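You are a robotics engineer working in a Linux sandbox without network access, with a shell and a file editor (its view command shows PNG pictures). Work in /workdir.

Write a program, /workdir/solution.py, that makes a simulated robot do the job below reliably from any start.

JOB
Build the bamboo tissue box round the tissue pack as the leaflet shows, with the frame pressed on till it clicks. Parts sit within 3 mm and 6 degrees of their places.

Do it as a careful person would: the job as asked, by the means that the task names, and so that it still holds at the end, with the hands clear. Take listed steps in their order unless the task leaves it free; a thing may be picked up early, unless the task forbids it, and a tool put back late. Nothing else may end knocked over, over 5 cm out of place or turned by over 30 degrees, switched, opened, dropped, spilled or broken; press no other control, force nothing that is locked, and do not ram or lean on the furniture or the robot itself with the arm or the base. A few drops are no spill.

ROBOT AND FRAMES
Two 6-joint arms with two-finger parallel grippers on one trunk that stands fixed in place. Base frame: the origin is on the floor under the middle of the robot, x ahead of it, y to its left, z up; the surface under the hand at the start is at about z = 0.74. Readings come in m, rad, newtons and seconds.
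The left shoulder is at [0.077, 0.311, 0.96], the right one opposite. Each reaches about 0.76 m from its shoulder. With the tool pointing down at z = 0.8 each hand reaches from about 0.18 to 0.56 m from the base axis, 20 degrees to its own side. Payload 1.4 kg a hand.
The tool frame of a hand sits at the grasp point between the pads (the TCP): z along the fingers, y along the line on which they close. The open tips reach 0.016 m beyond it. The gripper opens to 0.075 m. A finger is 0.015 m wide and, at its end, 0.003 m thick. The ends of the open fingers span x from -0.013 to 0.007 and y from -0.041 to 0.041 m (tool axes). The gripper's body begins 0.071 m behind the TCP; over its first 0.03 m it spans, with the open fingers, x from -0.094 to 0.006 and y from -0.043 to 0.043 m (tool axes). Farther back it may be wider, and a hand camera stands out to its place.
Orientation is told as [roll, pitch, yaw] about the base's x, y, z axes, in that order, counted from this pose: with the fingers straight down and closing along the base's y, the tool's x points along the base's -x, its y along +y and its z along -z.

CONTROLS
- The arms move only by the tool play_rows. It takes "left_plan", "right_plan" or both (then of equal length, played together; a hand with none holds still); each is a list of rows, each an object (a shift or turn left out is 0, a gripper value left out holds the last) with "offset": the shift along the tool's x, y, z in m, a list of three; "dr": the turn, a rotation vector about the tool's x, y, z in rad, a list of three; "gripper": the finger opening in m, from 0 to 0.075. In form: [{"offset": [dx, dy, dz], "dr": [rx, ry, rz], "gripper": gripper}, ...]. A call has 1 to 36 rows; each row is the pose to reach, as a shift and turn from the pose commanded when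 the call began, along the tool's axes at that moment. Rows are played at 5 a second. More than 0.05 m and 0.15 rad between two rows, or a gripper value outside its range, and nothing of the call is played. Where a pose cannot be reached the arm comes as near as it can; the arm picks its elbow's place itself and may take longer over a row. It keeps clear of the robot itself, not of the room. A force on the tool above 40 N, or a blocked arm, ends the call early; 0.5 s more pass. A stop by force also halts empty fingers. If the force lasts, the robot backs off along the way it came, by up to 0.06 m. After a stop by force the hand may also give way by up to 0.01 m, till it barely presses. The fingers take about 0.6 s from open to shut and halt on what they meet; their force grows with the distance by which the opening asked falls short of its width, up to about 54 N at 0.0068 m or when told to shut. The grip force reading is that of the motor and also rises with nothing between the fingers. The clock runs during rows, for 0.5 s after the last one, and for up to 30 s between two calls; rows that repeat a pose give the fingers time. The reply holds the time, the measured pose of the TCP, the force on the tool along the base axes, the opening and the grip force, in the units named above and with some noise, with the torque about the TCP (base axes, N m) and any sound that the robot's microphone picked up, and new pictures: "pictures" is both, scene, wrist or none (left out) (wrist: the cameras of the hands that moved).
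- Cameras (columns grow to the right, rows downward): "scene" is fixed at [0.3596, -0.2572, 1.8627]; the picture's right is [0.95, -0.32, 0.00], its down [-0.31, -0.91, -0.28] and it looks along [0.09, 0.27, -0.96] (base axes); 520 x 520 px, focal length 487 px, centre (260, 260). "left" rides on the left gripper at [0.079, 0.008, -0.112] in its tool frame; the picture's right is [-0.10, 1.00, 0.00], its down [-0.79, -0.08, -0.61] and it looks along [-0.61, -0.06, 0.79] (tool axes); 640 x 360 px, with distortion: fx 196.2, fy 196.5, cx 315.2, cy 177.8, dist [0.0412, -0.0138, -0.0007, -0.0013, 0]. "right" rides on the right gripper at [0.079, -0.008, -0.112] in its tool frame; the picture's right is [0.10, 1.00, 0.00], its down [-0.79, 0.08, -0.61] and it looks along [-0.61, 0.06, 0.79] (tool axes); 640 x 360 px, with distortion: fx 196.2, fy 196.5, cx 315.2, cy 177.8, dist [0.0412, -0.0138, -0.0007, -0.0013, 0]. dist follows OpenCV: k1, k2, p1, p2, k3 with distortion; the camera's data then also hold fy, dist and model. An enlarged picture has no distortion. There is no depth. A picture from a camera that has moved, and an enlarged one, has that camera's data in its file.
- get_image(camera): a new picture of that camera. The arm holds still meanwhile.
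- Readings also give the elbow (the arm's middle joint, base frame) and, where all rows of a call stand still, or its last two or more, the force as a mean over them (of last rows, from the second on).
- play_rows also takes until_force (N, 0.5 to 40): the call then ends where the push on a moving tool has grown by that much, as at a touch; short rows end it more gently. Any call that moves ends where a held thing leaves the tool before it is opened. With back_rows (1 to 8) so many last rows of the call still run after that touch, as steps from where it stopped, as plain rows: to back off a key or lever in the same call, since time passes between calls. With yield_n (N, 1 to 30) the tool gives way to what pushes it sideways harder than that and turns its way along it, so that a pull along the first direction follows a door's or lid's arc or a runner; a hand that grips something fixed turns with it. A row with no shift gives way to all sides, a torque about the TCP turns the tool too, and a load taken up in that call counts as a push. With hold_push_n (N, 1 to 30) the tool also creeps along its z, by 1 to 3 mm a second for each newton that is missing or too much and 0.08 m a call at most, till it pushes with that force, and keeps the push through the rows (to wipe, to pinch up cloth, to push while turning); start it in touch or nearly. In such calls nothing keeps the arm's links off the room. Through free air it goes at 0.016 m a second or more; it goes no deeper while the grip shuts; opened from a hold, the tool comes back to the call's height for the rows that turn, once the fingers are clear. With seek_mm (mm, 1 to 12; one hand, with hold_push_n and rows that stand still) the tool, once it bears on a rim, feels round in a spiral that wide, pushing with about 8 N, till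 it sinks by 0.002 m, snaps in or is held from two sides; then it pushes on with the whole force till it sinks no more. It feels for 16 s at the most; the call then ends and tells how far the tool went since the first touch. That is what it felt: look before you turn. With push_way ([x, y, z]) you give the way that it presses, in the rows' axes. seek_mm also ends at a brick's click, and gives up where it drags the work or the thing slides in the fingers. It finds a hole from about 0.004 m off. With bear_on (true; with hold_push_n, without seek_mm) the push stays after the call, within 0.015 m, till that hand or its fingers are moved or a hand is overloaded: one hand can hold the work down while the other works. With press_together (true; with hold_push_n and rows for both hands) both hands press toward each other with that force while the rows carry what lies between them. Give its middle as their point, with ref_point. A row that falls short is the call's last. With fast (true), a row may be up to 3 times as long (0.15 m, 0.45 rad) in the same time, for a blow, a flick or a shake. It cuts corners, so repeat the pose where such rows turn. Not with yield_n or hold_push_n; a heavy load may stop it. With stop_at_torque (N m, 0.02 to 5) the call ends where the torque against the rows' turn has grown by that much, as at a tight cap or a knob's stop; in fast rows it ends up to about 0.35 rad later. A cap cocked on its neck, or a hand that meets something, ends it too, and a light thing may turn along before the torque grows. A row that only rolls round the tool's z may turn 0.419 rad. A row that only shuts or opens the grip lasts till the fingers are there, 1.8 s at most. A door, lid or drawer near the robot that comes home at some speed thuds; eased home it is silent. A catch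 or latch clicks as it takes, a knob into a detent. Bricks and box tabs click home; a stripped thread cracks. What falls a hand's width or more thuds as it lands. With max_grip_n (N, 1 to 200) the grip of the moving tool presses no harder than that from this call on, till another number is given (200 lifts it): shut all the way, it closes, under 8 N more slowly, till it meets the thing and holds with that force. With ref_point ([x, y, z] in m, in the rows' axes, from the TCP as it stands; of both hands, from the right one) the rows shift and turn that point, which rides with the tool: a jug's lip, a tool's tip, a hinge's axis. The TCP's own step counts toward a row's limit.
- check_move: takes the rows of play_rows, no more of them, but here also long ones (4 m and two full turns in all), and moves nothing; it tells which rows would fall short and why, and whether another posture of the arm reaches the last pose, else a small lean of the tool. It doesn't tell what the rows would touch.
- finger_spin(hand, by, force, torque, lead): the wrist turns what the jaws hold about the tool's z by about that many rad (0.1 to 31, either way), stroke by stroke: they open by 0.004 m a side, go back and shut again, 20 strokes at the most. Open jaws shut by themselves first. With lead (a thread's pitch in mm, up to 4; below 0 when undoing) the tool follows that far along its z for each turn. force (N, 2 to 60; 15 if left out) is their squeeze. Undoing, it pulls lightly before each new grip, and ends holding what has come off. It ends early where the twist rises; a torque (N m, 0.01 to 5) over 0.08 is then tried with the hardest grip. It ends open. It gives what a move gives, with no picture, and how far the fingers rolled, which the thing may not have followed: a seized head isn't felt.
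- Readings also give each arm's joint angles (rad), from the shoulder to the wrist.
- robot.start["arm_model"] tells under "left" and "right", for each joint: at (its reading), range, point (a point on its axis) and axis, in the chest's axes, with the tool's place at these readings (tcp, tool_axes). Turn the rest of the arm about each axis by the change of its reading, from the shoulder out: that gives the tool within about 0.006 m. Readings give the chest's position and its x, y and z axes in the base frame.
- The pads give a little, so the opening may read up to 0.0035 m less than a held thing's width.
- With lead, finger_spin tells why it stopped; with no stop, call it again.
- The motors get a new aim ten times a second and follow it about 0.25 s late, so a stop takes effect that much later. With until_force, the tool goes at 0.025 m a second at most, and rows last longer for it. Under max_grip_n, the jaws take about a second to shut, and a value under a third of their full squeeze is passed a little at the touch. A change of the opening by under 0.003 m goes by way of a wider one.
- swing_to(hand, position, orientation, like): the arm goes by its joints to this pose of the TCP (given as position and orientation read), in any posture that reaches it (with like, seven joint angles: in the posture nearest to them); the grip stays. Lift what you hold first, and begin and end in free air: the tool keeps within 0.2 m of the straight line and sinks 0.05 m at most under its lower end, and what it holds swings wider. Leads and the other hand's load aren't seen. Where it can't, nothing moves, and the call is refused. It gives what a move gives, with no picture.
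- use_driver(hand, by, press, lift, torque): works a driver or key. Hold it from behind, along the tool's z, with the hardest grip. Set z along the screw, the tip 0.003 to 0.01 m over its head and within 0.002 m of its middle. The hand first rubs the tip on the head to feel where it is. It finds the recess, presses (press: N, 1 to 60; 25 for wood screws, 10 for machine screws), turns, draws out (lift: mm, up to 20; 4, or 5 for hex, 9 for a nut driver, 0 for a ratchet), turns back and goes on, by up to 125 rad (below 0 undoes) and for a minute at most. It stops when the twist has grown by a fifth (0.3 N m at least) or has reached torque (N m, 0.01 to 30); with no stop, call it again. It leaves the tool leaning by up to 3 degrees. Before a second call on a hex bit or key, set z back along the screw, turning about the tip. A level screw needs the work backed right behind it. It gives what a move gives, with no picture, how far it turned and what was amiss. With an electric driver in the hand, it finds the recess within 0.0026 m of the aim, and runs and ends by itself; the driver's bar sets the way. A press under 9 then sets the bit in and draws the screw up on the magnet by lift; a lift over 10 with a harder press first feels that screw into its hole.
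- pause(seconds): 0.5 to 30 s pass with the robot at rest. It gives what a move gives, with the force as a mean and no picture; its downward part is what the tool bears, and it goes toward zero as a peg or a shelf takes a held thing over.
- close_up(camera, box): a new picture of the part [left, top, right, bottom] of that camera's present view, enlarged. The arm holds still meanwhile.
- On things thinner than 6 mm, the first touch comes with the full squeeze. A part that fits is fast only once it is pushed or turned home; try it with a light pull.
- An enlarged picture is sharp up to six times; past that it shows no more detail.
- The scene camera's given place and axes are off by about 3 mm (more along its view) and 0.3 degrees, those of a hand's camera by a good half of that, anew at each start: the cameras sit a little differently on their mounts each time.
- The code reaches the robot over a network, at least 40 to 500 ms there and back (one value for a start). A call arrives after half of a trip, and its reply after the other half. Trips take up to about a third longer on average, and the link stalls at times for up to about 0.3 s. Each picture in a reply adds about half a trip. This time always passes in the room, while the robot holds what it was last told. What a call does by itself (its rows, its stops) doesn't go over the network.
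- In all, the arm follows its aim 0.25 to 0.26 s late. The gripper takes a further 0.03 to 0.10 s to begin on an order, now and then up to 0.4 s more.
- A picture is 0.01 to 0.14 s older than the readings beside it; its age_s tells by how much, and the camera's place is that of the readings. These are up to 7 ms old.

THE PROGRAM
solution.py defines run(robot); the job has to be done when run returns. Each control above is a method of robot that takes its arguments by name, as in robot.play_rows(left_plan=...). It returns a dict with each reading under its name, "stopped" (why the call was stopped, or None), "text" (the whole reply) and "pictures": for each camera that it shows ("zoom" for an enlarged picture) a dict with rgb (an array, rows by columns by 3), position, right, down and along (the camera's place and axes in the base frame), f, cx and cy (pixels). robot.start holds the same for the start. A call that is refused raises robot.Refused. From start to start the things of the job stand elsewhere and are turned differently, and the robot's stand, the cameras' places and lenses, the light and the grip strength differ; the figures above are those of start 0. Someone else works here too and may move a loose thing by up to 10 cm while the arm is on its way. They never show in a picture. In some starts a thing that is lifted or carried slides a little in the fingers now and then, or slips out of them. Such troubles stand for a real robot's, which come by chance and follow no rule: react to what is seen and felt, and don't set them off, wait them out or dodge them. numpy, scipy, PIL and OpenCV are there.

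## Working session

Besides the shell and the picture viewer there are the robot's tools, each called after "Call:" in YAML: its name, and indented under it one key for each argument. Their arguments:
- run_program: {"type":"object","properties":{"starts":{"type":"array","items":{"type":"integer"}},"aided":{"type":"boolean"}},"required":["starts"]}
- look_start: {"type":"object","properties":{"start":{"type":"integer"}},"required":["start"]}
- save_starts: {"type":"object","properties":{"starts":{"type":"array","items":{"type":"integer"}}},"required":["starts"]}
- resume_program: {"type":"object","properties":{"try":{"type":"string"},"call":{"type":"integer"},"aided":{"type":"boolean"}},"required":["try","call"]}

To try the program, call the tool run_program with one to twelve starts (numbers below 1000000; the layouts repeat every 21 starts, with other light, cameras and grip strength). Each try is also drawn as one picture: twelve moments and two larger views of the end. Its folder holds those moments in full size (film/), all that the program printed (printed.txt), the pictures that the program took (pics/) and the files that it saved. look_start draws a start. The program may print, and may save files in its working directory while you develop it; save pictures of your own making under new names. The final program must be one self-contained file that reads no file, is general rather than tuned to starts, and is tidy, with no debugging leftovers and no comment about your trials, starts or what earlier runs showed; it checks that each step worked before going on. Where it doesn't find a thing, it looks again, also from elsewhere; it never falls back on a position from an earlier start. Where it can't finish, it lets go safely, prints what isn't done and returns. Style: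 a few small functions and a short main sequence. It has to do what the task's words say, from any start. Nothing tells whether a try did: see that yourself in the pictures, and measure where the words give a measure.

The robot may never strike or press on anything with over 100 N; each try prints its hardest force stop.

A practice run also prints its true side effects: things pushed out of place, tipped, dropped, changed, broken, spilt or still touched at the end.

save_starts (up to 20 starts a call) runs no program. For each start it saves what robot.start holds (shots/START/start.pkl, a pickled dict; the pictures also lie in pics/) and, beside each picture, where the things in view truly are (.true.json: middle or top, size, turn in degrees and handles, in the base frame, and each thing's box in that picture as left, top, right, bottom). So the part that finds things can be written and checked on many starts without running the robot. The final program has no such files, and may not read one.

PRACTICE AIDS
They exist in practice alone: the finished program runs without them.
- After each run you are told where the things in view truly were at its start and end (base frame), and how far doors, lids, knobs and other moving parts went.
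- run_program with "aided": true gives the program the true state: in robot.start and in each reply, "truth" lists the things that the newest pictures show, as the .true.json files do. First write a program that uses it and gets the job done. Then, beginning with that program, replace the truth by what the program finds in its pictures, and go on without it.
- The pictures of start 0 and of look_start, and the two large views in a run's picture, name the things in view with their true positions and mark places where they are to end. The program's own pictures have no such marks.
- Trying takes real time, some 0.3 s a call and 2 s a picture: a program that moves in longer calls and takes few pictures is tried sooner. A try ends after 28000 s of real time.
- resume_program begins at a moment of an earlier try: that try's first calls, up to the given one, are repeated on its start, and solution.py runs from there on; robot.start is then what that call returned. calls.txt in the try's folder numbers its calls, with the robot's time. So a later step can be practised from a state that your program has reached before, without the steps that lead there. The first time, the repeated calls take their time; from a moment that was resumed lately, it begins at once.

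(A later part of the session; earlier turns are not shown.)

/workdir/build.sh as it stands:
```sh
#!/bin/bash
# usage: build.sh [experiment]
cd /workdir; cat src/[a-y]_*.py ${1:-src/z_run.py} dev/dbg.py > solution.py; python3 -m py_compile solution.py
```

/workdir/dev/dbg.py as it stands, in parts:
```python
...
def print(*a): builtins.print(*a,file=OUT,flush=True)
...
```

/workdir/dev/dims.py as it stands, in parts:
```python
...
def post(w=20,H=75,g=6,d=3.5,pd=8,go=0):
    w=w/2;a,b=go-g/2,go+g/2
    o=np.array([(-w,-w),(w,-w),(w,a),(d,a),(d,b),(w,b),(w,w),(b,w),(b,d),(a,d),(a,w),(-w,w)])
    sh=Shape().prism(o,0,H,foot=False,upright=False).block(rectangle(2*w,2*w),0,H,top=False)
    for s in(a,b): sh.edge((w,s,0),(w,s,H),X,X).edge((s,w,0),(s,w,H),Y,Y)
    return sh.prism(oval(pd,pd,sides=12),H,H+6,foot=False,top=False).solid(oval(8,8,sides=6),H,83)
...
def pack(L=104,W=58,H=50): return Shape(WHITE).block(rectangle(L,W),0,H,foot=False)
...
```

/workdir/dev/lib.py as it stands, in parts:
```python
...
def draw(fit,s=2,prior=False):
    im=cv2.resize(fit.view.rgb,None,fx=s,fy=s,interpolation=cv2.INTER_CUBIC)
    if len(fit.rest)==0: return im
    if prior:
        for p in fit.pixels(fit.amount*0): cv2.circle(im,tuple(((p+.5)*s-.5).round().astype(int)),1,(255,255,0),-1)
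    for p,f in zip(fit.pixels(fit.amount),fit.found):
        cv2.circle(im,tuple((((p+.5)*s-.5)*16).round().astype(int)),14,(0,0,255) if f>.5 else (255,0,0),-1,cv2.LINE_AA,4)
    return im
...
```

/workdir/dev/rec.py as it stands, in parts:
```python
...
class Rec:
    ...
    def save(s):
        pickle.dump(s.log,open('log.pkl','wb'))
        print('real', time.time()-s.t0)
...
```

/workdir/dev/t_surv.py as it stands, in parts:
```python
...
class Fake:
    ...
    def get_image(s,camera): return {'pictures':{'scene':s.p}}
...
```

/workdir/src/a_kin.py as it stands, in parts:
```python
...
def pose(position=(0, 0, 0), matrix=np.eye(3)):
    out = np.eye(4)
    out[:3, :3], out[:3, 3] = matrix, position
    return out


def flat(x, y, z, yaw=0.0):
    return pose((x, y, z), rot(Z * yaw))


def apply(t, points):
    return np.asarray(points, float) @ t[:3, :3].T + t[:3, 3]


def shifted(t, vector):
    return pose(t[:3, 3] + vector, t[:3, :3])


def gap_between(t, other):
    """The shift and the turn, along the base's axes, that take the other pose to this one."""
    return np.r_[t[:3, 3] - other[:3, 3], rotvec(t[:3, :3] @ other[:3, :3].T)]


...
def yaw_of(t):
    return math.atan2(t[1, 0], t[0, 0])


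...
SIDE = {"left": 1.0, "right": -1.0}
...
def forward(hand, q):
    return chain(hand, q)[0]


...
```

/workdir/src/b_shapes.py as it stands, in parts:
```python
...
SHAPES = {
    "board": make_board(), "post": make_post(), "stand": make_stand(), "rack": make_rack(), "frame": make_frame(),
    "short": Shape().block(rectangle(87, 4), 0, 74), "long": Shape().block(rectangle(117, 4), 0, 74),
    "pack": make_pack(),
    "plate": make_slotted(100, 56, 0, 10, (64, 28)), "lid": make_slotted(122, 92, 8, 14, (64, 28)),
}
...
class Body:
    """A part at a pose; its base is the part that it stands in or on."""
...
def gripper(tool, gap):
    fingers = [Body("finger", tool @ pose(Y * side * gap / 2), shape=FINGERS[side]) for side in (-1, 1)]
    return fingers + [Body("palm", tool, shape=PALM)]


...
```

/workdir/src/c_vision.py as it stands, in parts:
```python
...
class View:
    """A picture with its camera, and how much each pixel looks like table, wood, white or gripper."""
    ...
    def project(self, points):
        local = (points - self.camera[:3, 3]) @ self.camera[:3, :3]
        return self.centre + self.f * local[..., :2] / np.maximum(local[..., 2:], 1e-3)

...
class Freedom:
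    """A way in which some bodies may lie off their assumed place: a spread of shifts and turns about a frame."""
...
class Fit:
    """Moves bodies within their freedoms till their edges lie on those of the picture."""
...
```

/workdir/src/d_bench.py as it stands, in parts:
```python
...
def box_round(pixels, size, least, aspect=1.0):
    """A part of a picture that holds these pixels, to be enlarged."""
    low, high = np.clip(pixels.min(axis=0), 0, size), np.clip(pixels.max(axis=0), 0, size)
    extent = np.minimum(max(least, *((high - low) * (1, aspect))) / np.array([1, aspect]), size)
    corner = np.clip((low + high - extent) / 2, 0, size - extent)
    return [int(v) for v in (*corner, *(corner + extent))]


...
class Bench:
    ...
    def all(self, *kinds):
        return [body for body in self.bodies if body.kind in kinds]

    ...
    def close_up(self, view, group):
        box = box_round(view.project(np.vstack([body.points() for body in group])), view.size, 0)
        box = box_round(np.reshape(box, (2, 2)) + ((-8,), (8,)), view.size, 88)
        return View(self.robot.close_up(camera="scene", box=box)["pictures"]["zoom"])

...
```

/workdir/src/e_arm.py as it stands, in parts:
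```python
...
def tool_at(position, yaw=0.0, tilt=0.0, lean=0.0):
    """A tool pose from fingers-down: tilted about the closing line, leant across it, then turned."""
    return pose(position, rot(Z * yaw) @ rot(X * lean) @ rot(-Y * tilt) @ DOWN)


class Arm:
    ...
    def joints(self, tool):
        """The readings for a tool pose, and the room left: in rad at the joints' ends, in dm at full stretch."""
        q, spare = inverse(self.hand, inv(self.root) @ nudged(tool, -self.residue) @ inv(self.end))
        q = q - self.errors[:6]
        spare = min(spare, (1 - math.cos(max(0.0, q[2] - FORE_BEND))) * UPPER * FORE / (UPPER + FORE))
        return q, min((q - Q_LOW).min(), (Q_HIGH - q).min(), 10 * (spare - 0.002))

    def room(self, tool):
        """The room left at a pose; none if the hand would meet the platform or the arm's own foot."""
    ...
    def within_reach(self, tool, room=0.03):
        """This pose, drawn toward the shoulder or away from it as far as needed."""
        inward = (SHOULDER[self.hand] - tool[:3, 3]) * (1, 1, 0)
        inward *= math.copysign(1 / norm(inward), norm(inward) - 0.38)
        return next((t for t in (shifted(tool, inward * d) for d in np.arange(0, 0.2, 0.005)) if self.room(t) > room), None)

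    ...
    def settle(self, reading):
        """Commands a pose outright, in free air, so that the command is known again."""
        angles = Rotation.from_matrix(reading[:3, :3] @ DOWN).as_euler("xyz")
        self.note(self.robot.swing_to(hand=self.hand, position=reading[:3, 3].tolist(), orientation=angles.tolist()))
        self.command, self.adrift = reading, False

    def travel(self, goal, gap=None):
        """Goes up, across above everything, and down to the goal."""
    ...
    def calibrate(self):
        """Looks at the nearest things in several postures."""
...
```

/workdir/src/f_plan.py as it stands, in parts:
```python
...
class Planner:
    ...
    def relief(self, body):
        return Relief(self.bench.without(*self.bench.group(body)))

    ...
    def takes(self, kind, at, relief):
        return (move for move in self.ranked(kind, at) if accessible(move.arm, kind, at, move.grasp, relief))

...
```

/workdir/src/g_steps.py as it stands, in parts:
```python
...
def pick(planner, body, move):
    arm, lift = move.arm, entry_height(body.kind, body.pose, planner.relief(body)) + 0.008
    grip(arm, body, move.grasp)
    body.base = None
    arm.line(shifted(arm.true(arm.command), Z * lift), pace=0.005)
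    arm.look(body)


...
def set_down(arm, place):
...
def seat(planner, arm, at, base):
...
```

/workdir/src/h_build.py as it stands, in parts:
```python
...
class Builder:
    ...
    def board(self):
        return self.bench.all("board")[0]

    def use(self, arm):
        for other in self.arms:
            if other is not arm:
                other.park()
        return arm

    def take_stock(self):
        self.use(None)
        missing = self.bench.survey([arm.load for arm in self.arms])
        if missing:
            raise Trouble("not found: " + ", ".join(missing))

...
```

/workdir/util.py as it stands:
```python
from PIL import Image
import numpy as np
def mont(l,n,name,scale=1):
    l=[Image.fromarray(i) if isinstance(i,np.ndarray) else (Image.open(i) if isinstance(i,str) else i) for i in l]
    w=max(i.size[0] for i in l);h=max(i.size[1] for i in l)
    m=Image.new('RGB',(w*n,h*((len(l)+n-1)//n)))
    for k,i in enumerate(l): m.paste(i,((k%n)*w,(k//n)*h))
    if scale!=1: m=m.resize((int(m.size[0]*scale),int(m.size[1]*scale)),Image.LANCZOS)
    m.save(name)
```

View /workdir/pics/m.png

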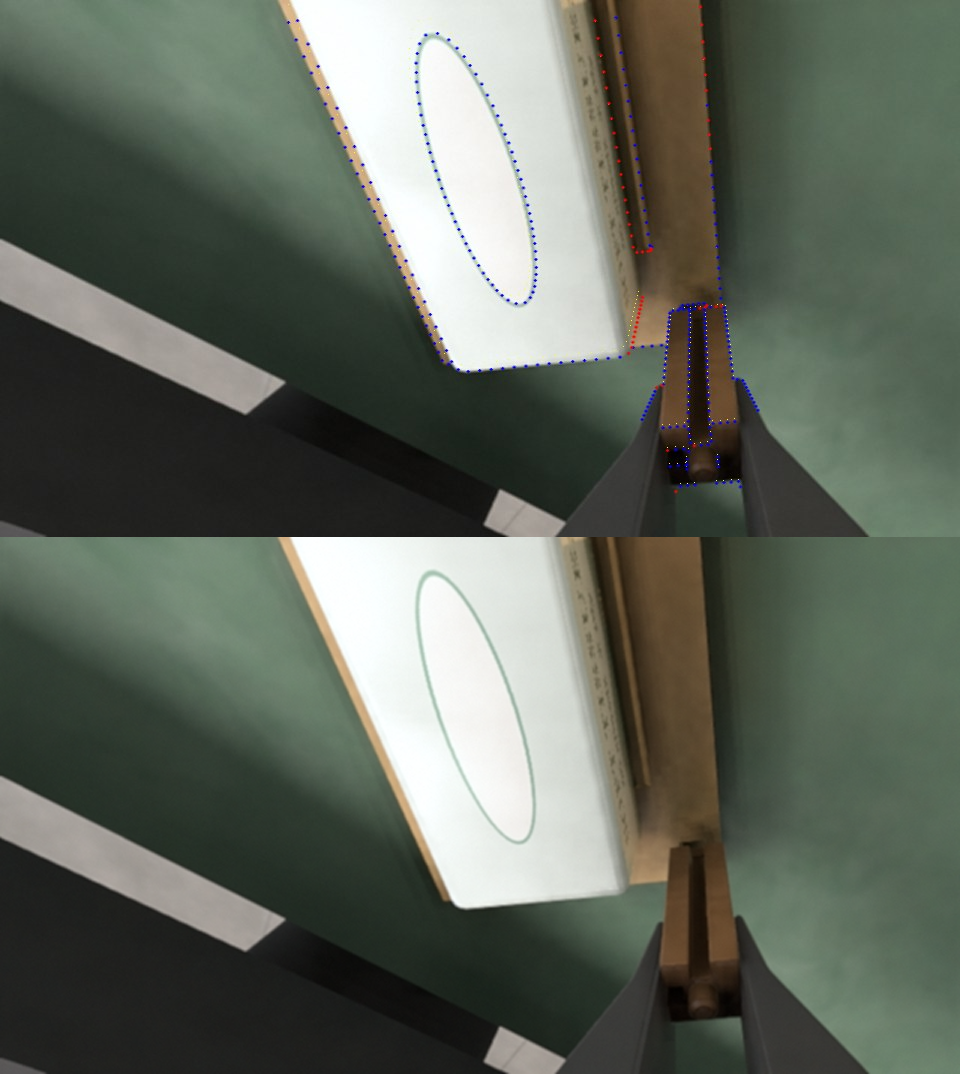

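```bash
cd /workdir && grep -h -E "SEATED|held at|sought|down|hover" runs/012_start*/out.txt | cut -c1-200 | head -80; grep -E "TRIAL|RESULT" runs/013_start14/out.txt | cut -c1-150
```

```text
   hover [-1.4  4.1 -7.6  0.7  0.6 -0.8] lag [-0.2  0.2  0.9  0.2  0.   0. ] grip [ 0.3  0.2 -0.3 -0.1  0.  -0.5]
   hover [ 0.5  1.1 -0.4 -0.3  0.   0.1] lag [0.  0.1 0.  0.1 0.  0. ] grip [ 0.3  0.1 -0.3 -0.   0.  -0.5]
   down False [-0.7  0.2  2.4  0.4  0.2  0. ] [-1.2  0.8  0.2]
   down False [ 0.6 -0.8 -1.   0.1  0.  -0. ] [ 1.6 -2.3  2.7]
   held at [ 1.1 -0.3 -1.6  0.1  0.2 -0. ]
SEATED pack True [-1.  -0.7 -1.2 -0.1  0.4 -0.4]
   hover [ -2.8   1.5 -11.6   0.4  -0.7   0. ] lag [ 0.  0.  0.  0.  0. -0.] grip [-2.8 -0.1  2.3  0.2 -0.   0.1]
   hover [-2.6  1.1 -0.9  0.1 -0.7  0.1] lag [ 0.   0.   0.   0.  -0.3  0. ] grip [-2.8 -0.2  2.2  0.3 -0.2  0.1]
   hover [-1.8  1.4  0.6  0.  -0.4  0.3] lag [ 0.   0.   0.   0.  -0.2  0.1] grip [-2.8 -0.1  2.1  0.3 -0.2  0.2]
   down True [-0.4  0.5  8.2  0.  -0.5  0.1] [ 0.6 -0.3  1.6]
   sought [-2.1  1.3  7.   0.1 -2.2 -0.6] [-0.96 -0.35  9.21]
   down True [-0.4  0.8  7.8  0.1 -1.6  0. ] [ 0.  -1.9  4.5]
   sought [ 0.4  2.3  7.1 -0.5 -1.9  0.1] [-1.39 -0.64  9.32]
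   held at [ 2.9 -1.8  8.7 -0.7 -1.7 -0. ]
SEATED post True [-0.3  0.8 -2.1 -0.5 -0.2 -0.2]
   hover [  0.3  -0.6 -10.1   0.1   0.4  -0.3] lag [0.  0.  0.  0.1 0.  0.1] grip [-0.1 -0.3  1.3  0.3 -0.2 -0.1]
   hover [-0.7 -0.9 -1.5 -0.6  0.1 -0.2] lag [ 0.   0.   0.  -0.   0.1  0. ] grip [ 0.5 -0.2  1.3  0.1  0.3 -0.2]
   hover [ 0.5 -1.7  0.4  0.1  0.4  0.1] lag [ 0.  -0.1  0.   0.   0.   0. ] grip [ 0.1 -0.1  1.3  0.1 -0.  -0.2]
   down False [ 0.  -0.2  5.1 -0.1 -0.   0. ] [-0.4 -0.2  0.6]
   down False [-0.  -0.2 -0.  -0.1  0.   0. ] [-4.1  1.7  1.1]
   held at [ 0.6  0.   0.5 -0.1  0.4 -0. ]
SEATED post True [-0.6 -0.7  0.1 -0.7  0.3 -0. ]
   hover [ -0.6   2.5 -10.4  -0.4   0.6  -0.4] lag [ 0.   0.  -0.1  0.2  0.  -0. ] grip [-1.7 -0.5  2.8  0.3  0.8 -0.3]
   hover [-1.8  2.1 -1.9 -0.4  0.2 -0.2] lag [ 0.   0.  -1.1 -0.   0.2  0. ] grip [-2.1 -0.6  3.6  0.3  1.  -0.5]
   hover [-2.5  0.5  0.9 -0.7  0.3 -0.6] lag [ 0.   0.   0.  -0.1  0.2 -0.2] grip [-1.9 -0.4  4.   0.3  1.4 -0.5]
   down True [ 0.4  0.5  8.2 -0.1  0.   0. ] [-1.5  1.7  0.6]
   sought [ 1.1  1.5  6.2 -0.4 -0.9 -0.9] [-0.54 -0.43  9.01]
   down True [ 2.3  1.   7.5 -0.1 -0.4  0.2] [ 0.  -3.3  4. ]
   sought [ 1.   2.9  6.3 -0.9 -0.8 -0.6] [-0.78 -0.84  9.06]
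   held at [ 7.   9.9  7.4 -0.7 -1.2  0.1]
SEATED post False [-13.9  15.5  -0.2   0.   -0.    0. ]
   hover [-5.7  2.6 -8.6  0.2  0.2 -0.1] lag [-0.5 -0.3  0.  -0.2  0.1  0. ] grip [ 0.6  0.2  0.5 -0.2 -1.2  0.1]
   hover [-0.8  1.3 -0.9  0.2  0.  -0.2] lag [-0.8  0.   0.   0.   0.2  0. ] grip [ 0.5  0.2  0.5 -0.2 -1.2  0.1]
   hover [ 0.6  2.4 -1.  -0.1 -0.1 -0.1] lag [0.  0.  0.  0.  0.2 0. ] grip [ 0.5  0.2  0.5 -0.2 -1.2  0.1]
   down False [0.2 0.1 3.  0.  0.1 0.2] [-0.4  0.9  1.2]
   down False [ 0.1  0.3 -0.9  0.   0.1  0.2] [0.2 0.4 0.6]
   held at [-1.1 -2.4  0.7  0.7 -0.4  0. ]
SEATED pack True [-3.2 -0.7 -0.6 -0.  -0.  -0.2]
   hover [  3.   -2.4 -11.4   0.5   0.7  -0.1] lag [0.8 0.  0.  0.2 0.  0. ] grip [-0.7 -0.6  1.7  0.7  0.  -0. ]
   hover [ 1.2  0.4 -0.3  0.1  0.1 -0. ] lag [ 0.   0.   0.   0.1  0.  -0. ] grip [-0.4 -0.6  1.5  0.7  0.1  0. ]
   down False [-0.2 -0.6  5.  -0.  -0.1 -0.1] [-1.2  2.3  1.7]
   down False [ 0.4  0.2 -0.5 -0.2 -0.3  0. ] [ 0.4 -1.8  2.6]
   held at [ 0.3  0.3 -0.6 -0.2 -0.3  0.1]
SEATED post True [ 0.7 -0.1 -0.9 -0.6  0.6  0.2]
   hover [ -0.1   0.7 -10.1   0.5   0.6  -0. ] lag [ 0.   0.  -0.9  0.   0.2  0. ] grip [ 0.9  0.3  2.2 -0.2 -0.4  0. ]
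   hover [-0.5  1.   0.2  0.2  0.1 -0. ] lag [ 0.   0.  -0.   0.   0.2  0. ] grip [ 0.7  0.1  2.4 -0.1 -0.5  0. ]
   down False [-0.2  0.2  4.1  0.2  0.1 -0.1] [-3.6  1.8 -0.2]
   down False [-0.2 -0.4  0.6  0.2  0.1 -0.1] [0.4 0.6 2.4]
   held at [-0.5  0.6  1.7  0.1 -0.1  0.1]
SEATED post True [ 0.2 -0.4  0.4 -0.6 -0.6  0.1]
   hover [ 0.4 -0.2 -8.5 -0.1  0.5 -0.1] lag [0.  0.  0.  0.  0.  0.1] grip [-0.7 -0.7  2.   0.7 -0.1 -0.1]
   hover [ 1.3  0.1  0.4 -0.  -0.   0. ] lag [0. 0. 0. 0. 0. 0.] grip [-0.7 -0.7  2.2  0.7  0.  -0.1]
   down True [-0.2 -0.8  8.5 -0.2  0.1 -0.1] [-0.2  0.7  0.6]
   sought [ 1.7  1.6  7.5 -1.7  1.1 -1. ] [0.53 0.91 9.16]
   down True [-1.4 -0.1  8.4 -2.2  1.5 -0.7] [-2.   2.2  1.3]
   sought [-1.7  2.1  7.9 -3.3  1.  -0.2] [0.5  0.97 9.21]
   held at [-3.8 -3.   8.2 -3.4  1.7 -0.1]
SEATED post False [ 0.  0.  0. -0.  0. -0.]
   hover [ -3.2  -0.4 -16.8   0.4   0.2  -0.8] lag [-0.2  0.  -1.2  0.2  0.1  0. ] grip [-0.6 -0.1  3.5  0.1 -0.2 -0.1]
   hover [ 0.8 -5.7 -7.4 -0.1  0.8  0.1] lag [ 2.   0.   0.  -0.   0.1  0. ] grip [-0.7 -0.1 -0.5  0.  -0.2  0.2]
   hover [ 0.5  0.3  1.   0.8  0.  -0.2] lag [ 1.4  0.   0.   0.2  0.2 -0.1] grip [-0.7 -0.1 -0.4 -0.1 -0.2  0.3]
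   down False [-0.6 -0.2  2.4 -0.   0.1  0.1] [0.1 0.  0.5]
   down False [-0.5  0.2 -1.4 -0.1  0.2  0.1] [-0.7 -1.1 -0.2]
   held at [-0.6 -0.2 -1.  -0.3  0.2 -0. ]
SEATED pack True [ 0.2  0.  -1.2  0.  -0.4  0.2]
   hover [  2.   -0.8 -10.7   0.5   0.2  -0.1] lag [0. 0. 0. 0. 0. 0.] grip [ 0.6 -0.8  1.7  0.8  0.2 -0.1]
   hover [ 1.4 -0.4 -1.1  0.2 -0.3 -0.1] lag [ 0.4  0.  -0.4  0.   0.   0. ] grip [ 0.9 -0.9  1.7  0.9  0.5 -0.1]
   hover [ 0.7  0.3 -0.3  0.1 -0.3 -0.1] lag [ 0.   0.  -0.1  0.2 -0.1 -0. ] grip [ 0.6 -0.9  1.8  0.9  0.3 -0.1]
   down False [ 0.   0.1  7.1  0.3 -0.1 -0.1] [ 1.  -0.1  4.7]
   sought [-1.   1.3 -1.9 -0.7 -0.7 -0.7] [0.81 1.44 8.99]
   down False [-0.3  0.2 -2.1 -0.1 -0.1  0.1] [1.7 0.9 8.9]
   held at [ 0.4  0.2 -1.3 -0.  -0.   0.2]
SEATED post True [ 0.4 -0.  -0.6 -1.6  0.3  0.3]
   hover [ -2.   -1.  -10.1   0.4   0.4  -0.4] lag [ 0.   0.  -1.1  0.   0.   0. ] grip [-1.   0.8  1.6 -0.7 -0.2 -0.2]
TRIAL 0 off [-0. -0.  0.] stopped True [-0.6  1.   8.4  0.1  0.1  0.3] [-1.   1.5 -0.1] grip [-1.  -0.5  0.8  0.4  0.3 -0.1]
RESULT seek7 [-1.5  0.8 -0.7  0.1  0.1  0.1] [-0.49 -0.01  3.47]
TRIAL 1 off [ 0.8 -0.2  0. ] stopped True [ 0.4 -0.3  9.   0.   0.2  0.1] [-0.6  1.4  0. ] grip [-1.1 -0.5  0.8  0.4  0.2 -0.1]
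RESULT spiral [ 1.8  0.5  9.1 -0.2 -0.1 -0. ] [ 0.6 -3.8  4.4]
RESULT spiral2 [ 0.8  0.3  9.  -0.  -0.3 -0.1] [-0.4  1.5  0.1]
TRIAL 2 off [0.9 1.1 0. ] stopped True [ 2.   1.4  9.  -0.  -0.3  0. ] [ 0.8 -1.2  0. ] grip [-1.  -0.4  0.8  0.3  0.2 -0.1]
RESULT seek5 [ 7.   4.6 -0.5 -0.1  2.1  0.2] [-0.5  -0.23  4.17]
TRIAL 3 off [ 1.9 -0.6  0. ] stopped True [ 1.3 -0.9  9.5 -0.  -0.1 -0. ] [-0.3  2.2  1. ] grip [-1.2 -0.3  0.8  0.2  0.1 -0.1]
RESULT seek7 [ 2.1 -7.2  8.6  2.3  0.3  0.4] [-0.95  0.07  6.32]
TRIAL 4 off [-0.5  1.3  0. ] stopped True [-0.8  1.6  8.3  0.   0.1  0.2] [ 0.1 -0.6  0.1] grip [-0.5 -0.2  0.8  0.1  0.6 -0.1]
RESULT spiral [ 0.3  1.8  5.  -0.2  0.4 -0.1] [ 0.5 -3.   0. ]
RESULT spiral2 [-0.5  1.5  3.8 -0.1  0.5 -0.1] [ 0.7 -2.4 -0.1]
TRIAL 5 off [-1.8  0.9  0. ] stopped True [-2.2  0.9  7.6 -0.   0.1 -0. ] [-1.2  1.5  0. ] grip [-1.  -0.1  0.8  0.   0.2 -0.1]
RESULT seek5 [-1.8 -3.  -0.4  2.1  0.9  0.4] [-1.02  0.13  4.29]
TRIAL 6 off [ 0. -0.  0.] stopped True [-0.2 -0.6 10.1 -0.1  0.1 -0.2] [-2.   3.3  0.8] grip [-1.  -0.1  0.8  0.   0.2 -0.1]
RESULT seek7 [ 0.8 -6.4  8.2  2.1  0.8  0.2] [-0.96  0.07  6.22]
TRIAL 7 off [-0.7  0.4  0. ] stopped True [-1.   1.   8.1  0.   0.2 -0.1] [ 0.1 -2.4  2.1] grip [-1.2 -0.2  0.8  0.   0.1 -0.1]
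RESULT spiral [-0.   1.3  5.6 -0.   0.4  0.2] [ 0.  -3.6 -0.5]
RESULT spiral2 [-1.9  0.4  4.3 -0.1  0.5  0. ] [ 0.3 -1.2 -0.8]
TRIAL 8 off [-1.3 -0.4  0. ] stopped True [ 0.1  0.5  8.7  0.2 -0.3 -0.2] [-1.1  1.2  0.1] grip [-0.6 -0.1  0.8 -0.   0.5 -0.1]
RESULT seek5 [ 0.2  7.8 -0.9 -2.5 -1.  -0.3] [ 0.13 -0.75  4.18]
TRIAL 9 off [2.  0.3 0. ] stopped True [ 1.1  0.4  9.5 -0.2  0.1  0. ] [-0.5 -0.1  0.5] grip [-0.9 -0.1  0.8 -0.   0.2 -0.1]
RESULT seek7 [ 1.1 -6.1  8.4  2.2  0.3  0.3] [-1.16  0.06  6.22]
TRIAL 10 off [ 0.  -1.4  0. ] stopped True [ 0.3 -1.7 14.9  0.   0.   0. ] [-0.9  2.6 -1. ] grip [-1.1 -0.1  0.8 -0.   0.1 -0.1]
RESULT spiral [ 1.9 -0.1 10.4  0.2  0.1  0.1] [ 0.7 -2.3 -0.3]
RESULT spiral2 [ 1.1  0.4  9.   0.1 -0.   0.1] [-0.8  1.5 -0.9]
TRIAL 11 off [-1.9 -0.5  0. ] stopped True [-0.3 -0.6 10.4  0.2 -0.4  0. ] [-1.8  3.4 -0.4] grip [-1.  -0.   0.8 -0.   0.2 -0.1]
RESULT seek5 [ 0.9 -6.4  8.9  1.4 -0.1  0.1] [-0.49 -0.15  4.44]
TRIAL 12 off [-0.  0.  0.] stopped True [ 0.1  0.7  9.2  0.1 -0.1 -0.1] [-0.7  1.5 -0.5] grip [-1.1 -0.1  0.8 -0.   0.1 -0.1]
RESULT seek7 [ 0.7 -4.1  7.9  1.8  0.8  0.2] [-1.06 -0.28  6.3 ]
TRIAL 13 off [ 0.2 -0.8  0. ] stopped True [-0.3 -0.6  9.1  0.  -0.2  0. ] [0.  0.  0.7] grip [-0.7 -0.   0.8 -0.1  0.4 -0.1]
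RESULT spiral [ 2.2  0.2  8.6 -0.1  0.4  0.1] [-0.2 -3.9  4.6]
RESULT spiral2 [ 0.8 -0.4  9.  -0.1  0.3 -0.1] [ 0.4 -0.6  1.5]
TRIAL 14 off [-0.5  1.3  0. ] stopped True [-0.7  1.6  8.5 -0.3  0.2 -0.1] [-1.4  2.   0.3] grip [-0.8 -0.   0.8 -0.1  0.3 -0.1]
RESULT seek5 [-0.9  1.4 -0.6 -0.3  0.1 -0.2] [-0.03 -0.9   2.65]
TRIAL 15 off [-1.9  0.6  0. ] stopped True [-2.7  0.5  6.7  0.2  0.2 -0. ] [ 0.6 -0.9 -0.7] grip [-1.1 -0.   0.8 -0.1  0.1 -0.1]
TRIAL 16 off [0.9 1.  0. ] stopped True [ 0.1  0.2  9.7 -0.2 -0.   0. ] [-1.6  2.9  1.2] grip [-1.2 -0.   0.8 -0.1  0.1 -0.1]
RESULT spiral [ 2.4  1.6  9.  -0.3  0.2  0.1] [-0.7 -3.2  7. ]
RESULT spiral2 [ 0.6  0.6  9.4 -0.3 -0.1  0. ] [-1.2 -0.3  0.8]
TRIAL 17 off [-1.6  1.1  0. ] stopped False [-1.6  1.3  4.5 -0.  -0.1 -0.1] [ 0.7 -1.   1.5] grip [-0.7 -0.   0.8 -0.1  0.4 -0.1]
```

```bash
cd /workdir && cat > dev/e10.py <<'E'

def run(robot):
    B=Builder(robot); B.take_stock(); B.calibrate(); P=B.planner
    def snap(name,cam,pts,v=None,least=88):
        v=View(robot.get_image(camera='scene')['pictures']['scene'])
        box=box_round(v.project(pts),v.size,least)
        Image.fromarray(robot.close_up(camera='scene',box=box)['pictures']['zoom']['rgb']).save(name+'.png')
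    for kind,pts in (('post',[(0,0,-.01),(0,0,.01)]),('short',[(.0435,0,0),(.03,0,.02)]),('lid',[(.06,.045,0),(0,0,0)]),('frame',[(.075,.06,0),(.04,.03,0)])):
        try:
            ms=[(b,next(P.takes(kind,b.pose,P.relief(b)),None)) for b in B.bench.all(kind)]
            b,m=min([x for x in ms if x[1]],key=lambda x:x[1].cost); home=b.pose.copy(); base=b.base
            arm=B.use(m.arm); pick(P,b,m); arm.travel(arm.within_reach(shifted(arm.tool,Z*.15))); back=arm.command
            s=SIDE[arm.hand]
            for k,(tilt,roll) in enumerate(((1.57,0),(1.57,1.0),(2.3,0),(2.8,0))):
                T=tool_at((.40,.04 if s>0 else -.14,1.27 if tilt<2 else 1.38),-.5*s,tilt)@flat(0,0,0,roll)
                print(kind,k,arm.room(T))
                try: arm.settle(forward(arm.hand,arm.joints(T)[0]))
                except robot.Refused as e: print(e); continue
                snap(f'g_{kind}{k}','scene',apply(b.pose,pts),least=88)
            arm.settle(back)
            if base: seat(P,arm,home,base)
            else: set_down(arm,home)
        except Exception: print(traceback.format_exc())
E
./build.sh dev/e10.py; export OMP_NUM_THREADS=1 OPENBLAS_NUM_THREADS=1; python3 dev/t_plan.py 6 18
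```

```text
 6 board:L0.00 pack:R1.27 post:L0.00 post:L0.00 post:L0.00 post:L0.00 plate:L0.16 short:R0.00 short:R0.00 long:R0.00 long:R0.00 frame:R0.00 lid:R0.53  1s
18 board:L0.00 pack:L0.49 post:L0.00 post:L0.00 post:L0.00 post:L0.00 plate:L0.57 short:R0.00 short:R0.04 long:R0.11 long:R0.59 frame:R0.04 lid:L0.99  1s
```

Call:
run_program:
  starts: [6]

```text
start 6: the program ran to its end; ended at 230 s after 137 calls; force stops 0; side effects: kit post3 is still touched; kit frame is still touched; picture: runs/014_start6/film.png
truly, at the start (base frame, m): floor board middle [0.368, -0.034, 0.751], turned -152.0 degrees; grooved post middle [0.444, 0.27, 0.794], turned -103.0 degrees; grooved post middle [0.431, 0.217, 0.794], turned -13.0 degrees; grooved post middle [0.419, 0.163, 0.794], turned -13.0 degrees; grooved post middle [0.406, 0.11, 0.794], turned 77.0 degrees; short panel middle [0.412, -0.275, 0.783], turned -76.0 degrees; short panel middle [0.453, -0.265, 0.783], turned -76.0 degrees; long panel middle [0.493, -0.255, 0.783], turned -76.0 degrees; long panel middle [0.534, -0.245, 0.783], turned -76.0 degrees; tissue pack middle [0.645, 0.097, 0.765], turned 43.0 degrees; press plate middle [0.604, 0.245, 0.745], turned -12.0 degrees; slotted lid middle [0.623, -0.041, 0.747], turned -22.0 degrees; box frame middle [0.423, -0.499, 0.746], turned -74.0 degrees; panel rack middle [0.473, -0.26, 0.75], turned -76.0 degrees; post stand middle [0.425, 0.19, 0.749], turned -103.0 degrees
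truly, at the end (base frame, m): floor board middle [0.368, -0.034, 0.751], turned -152.0 degrees; grooved post middle [0.444, 0.27, 0.794], turned -103.0 degrees; grooved post middle [0.431, 0.217, 0.794], turned -13.0 degrees; grooved post middle [0.419, 0.163, 0.794], turned -13.0 degrees; grooved post middle [0.162, 0.583, 0.921], turned -111.0 degrees; short panel middle [0.412, -0.275, 0.783], turned -76.0 degrees; short panel middle [0.453, -0.265, 0.783], turned -76.0 degrees; long panel middle [0.493, -0.255, 0.783], turned -76.0 degrees; long panel middle [0.534, -0.245, 0.783], turned -76.0 degrees; tissue pack middle [0.645, 0.097, 0.765], turned 43.0 degrees; press plate middle [0.604, 0.245, 0.745], turned -12.0 degrees; slotted lid middle [0.624, -0.04, 0.747], turned -22.0 degrees; box frame middle [0.435, -0.171, 1.386], turned -151.0 degrees
```

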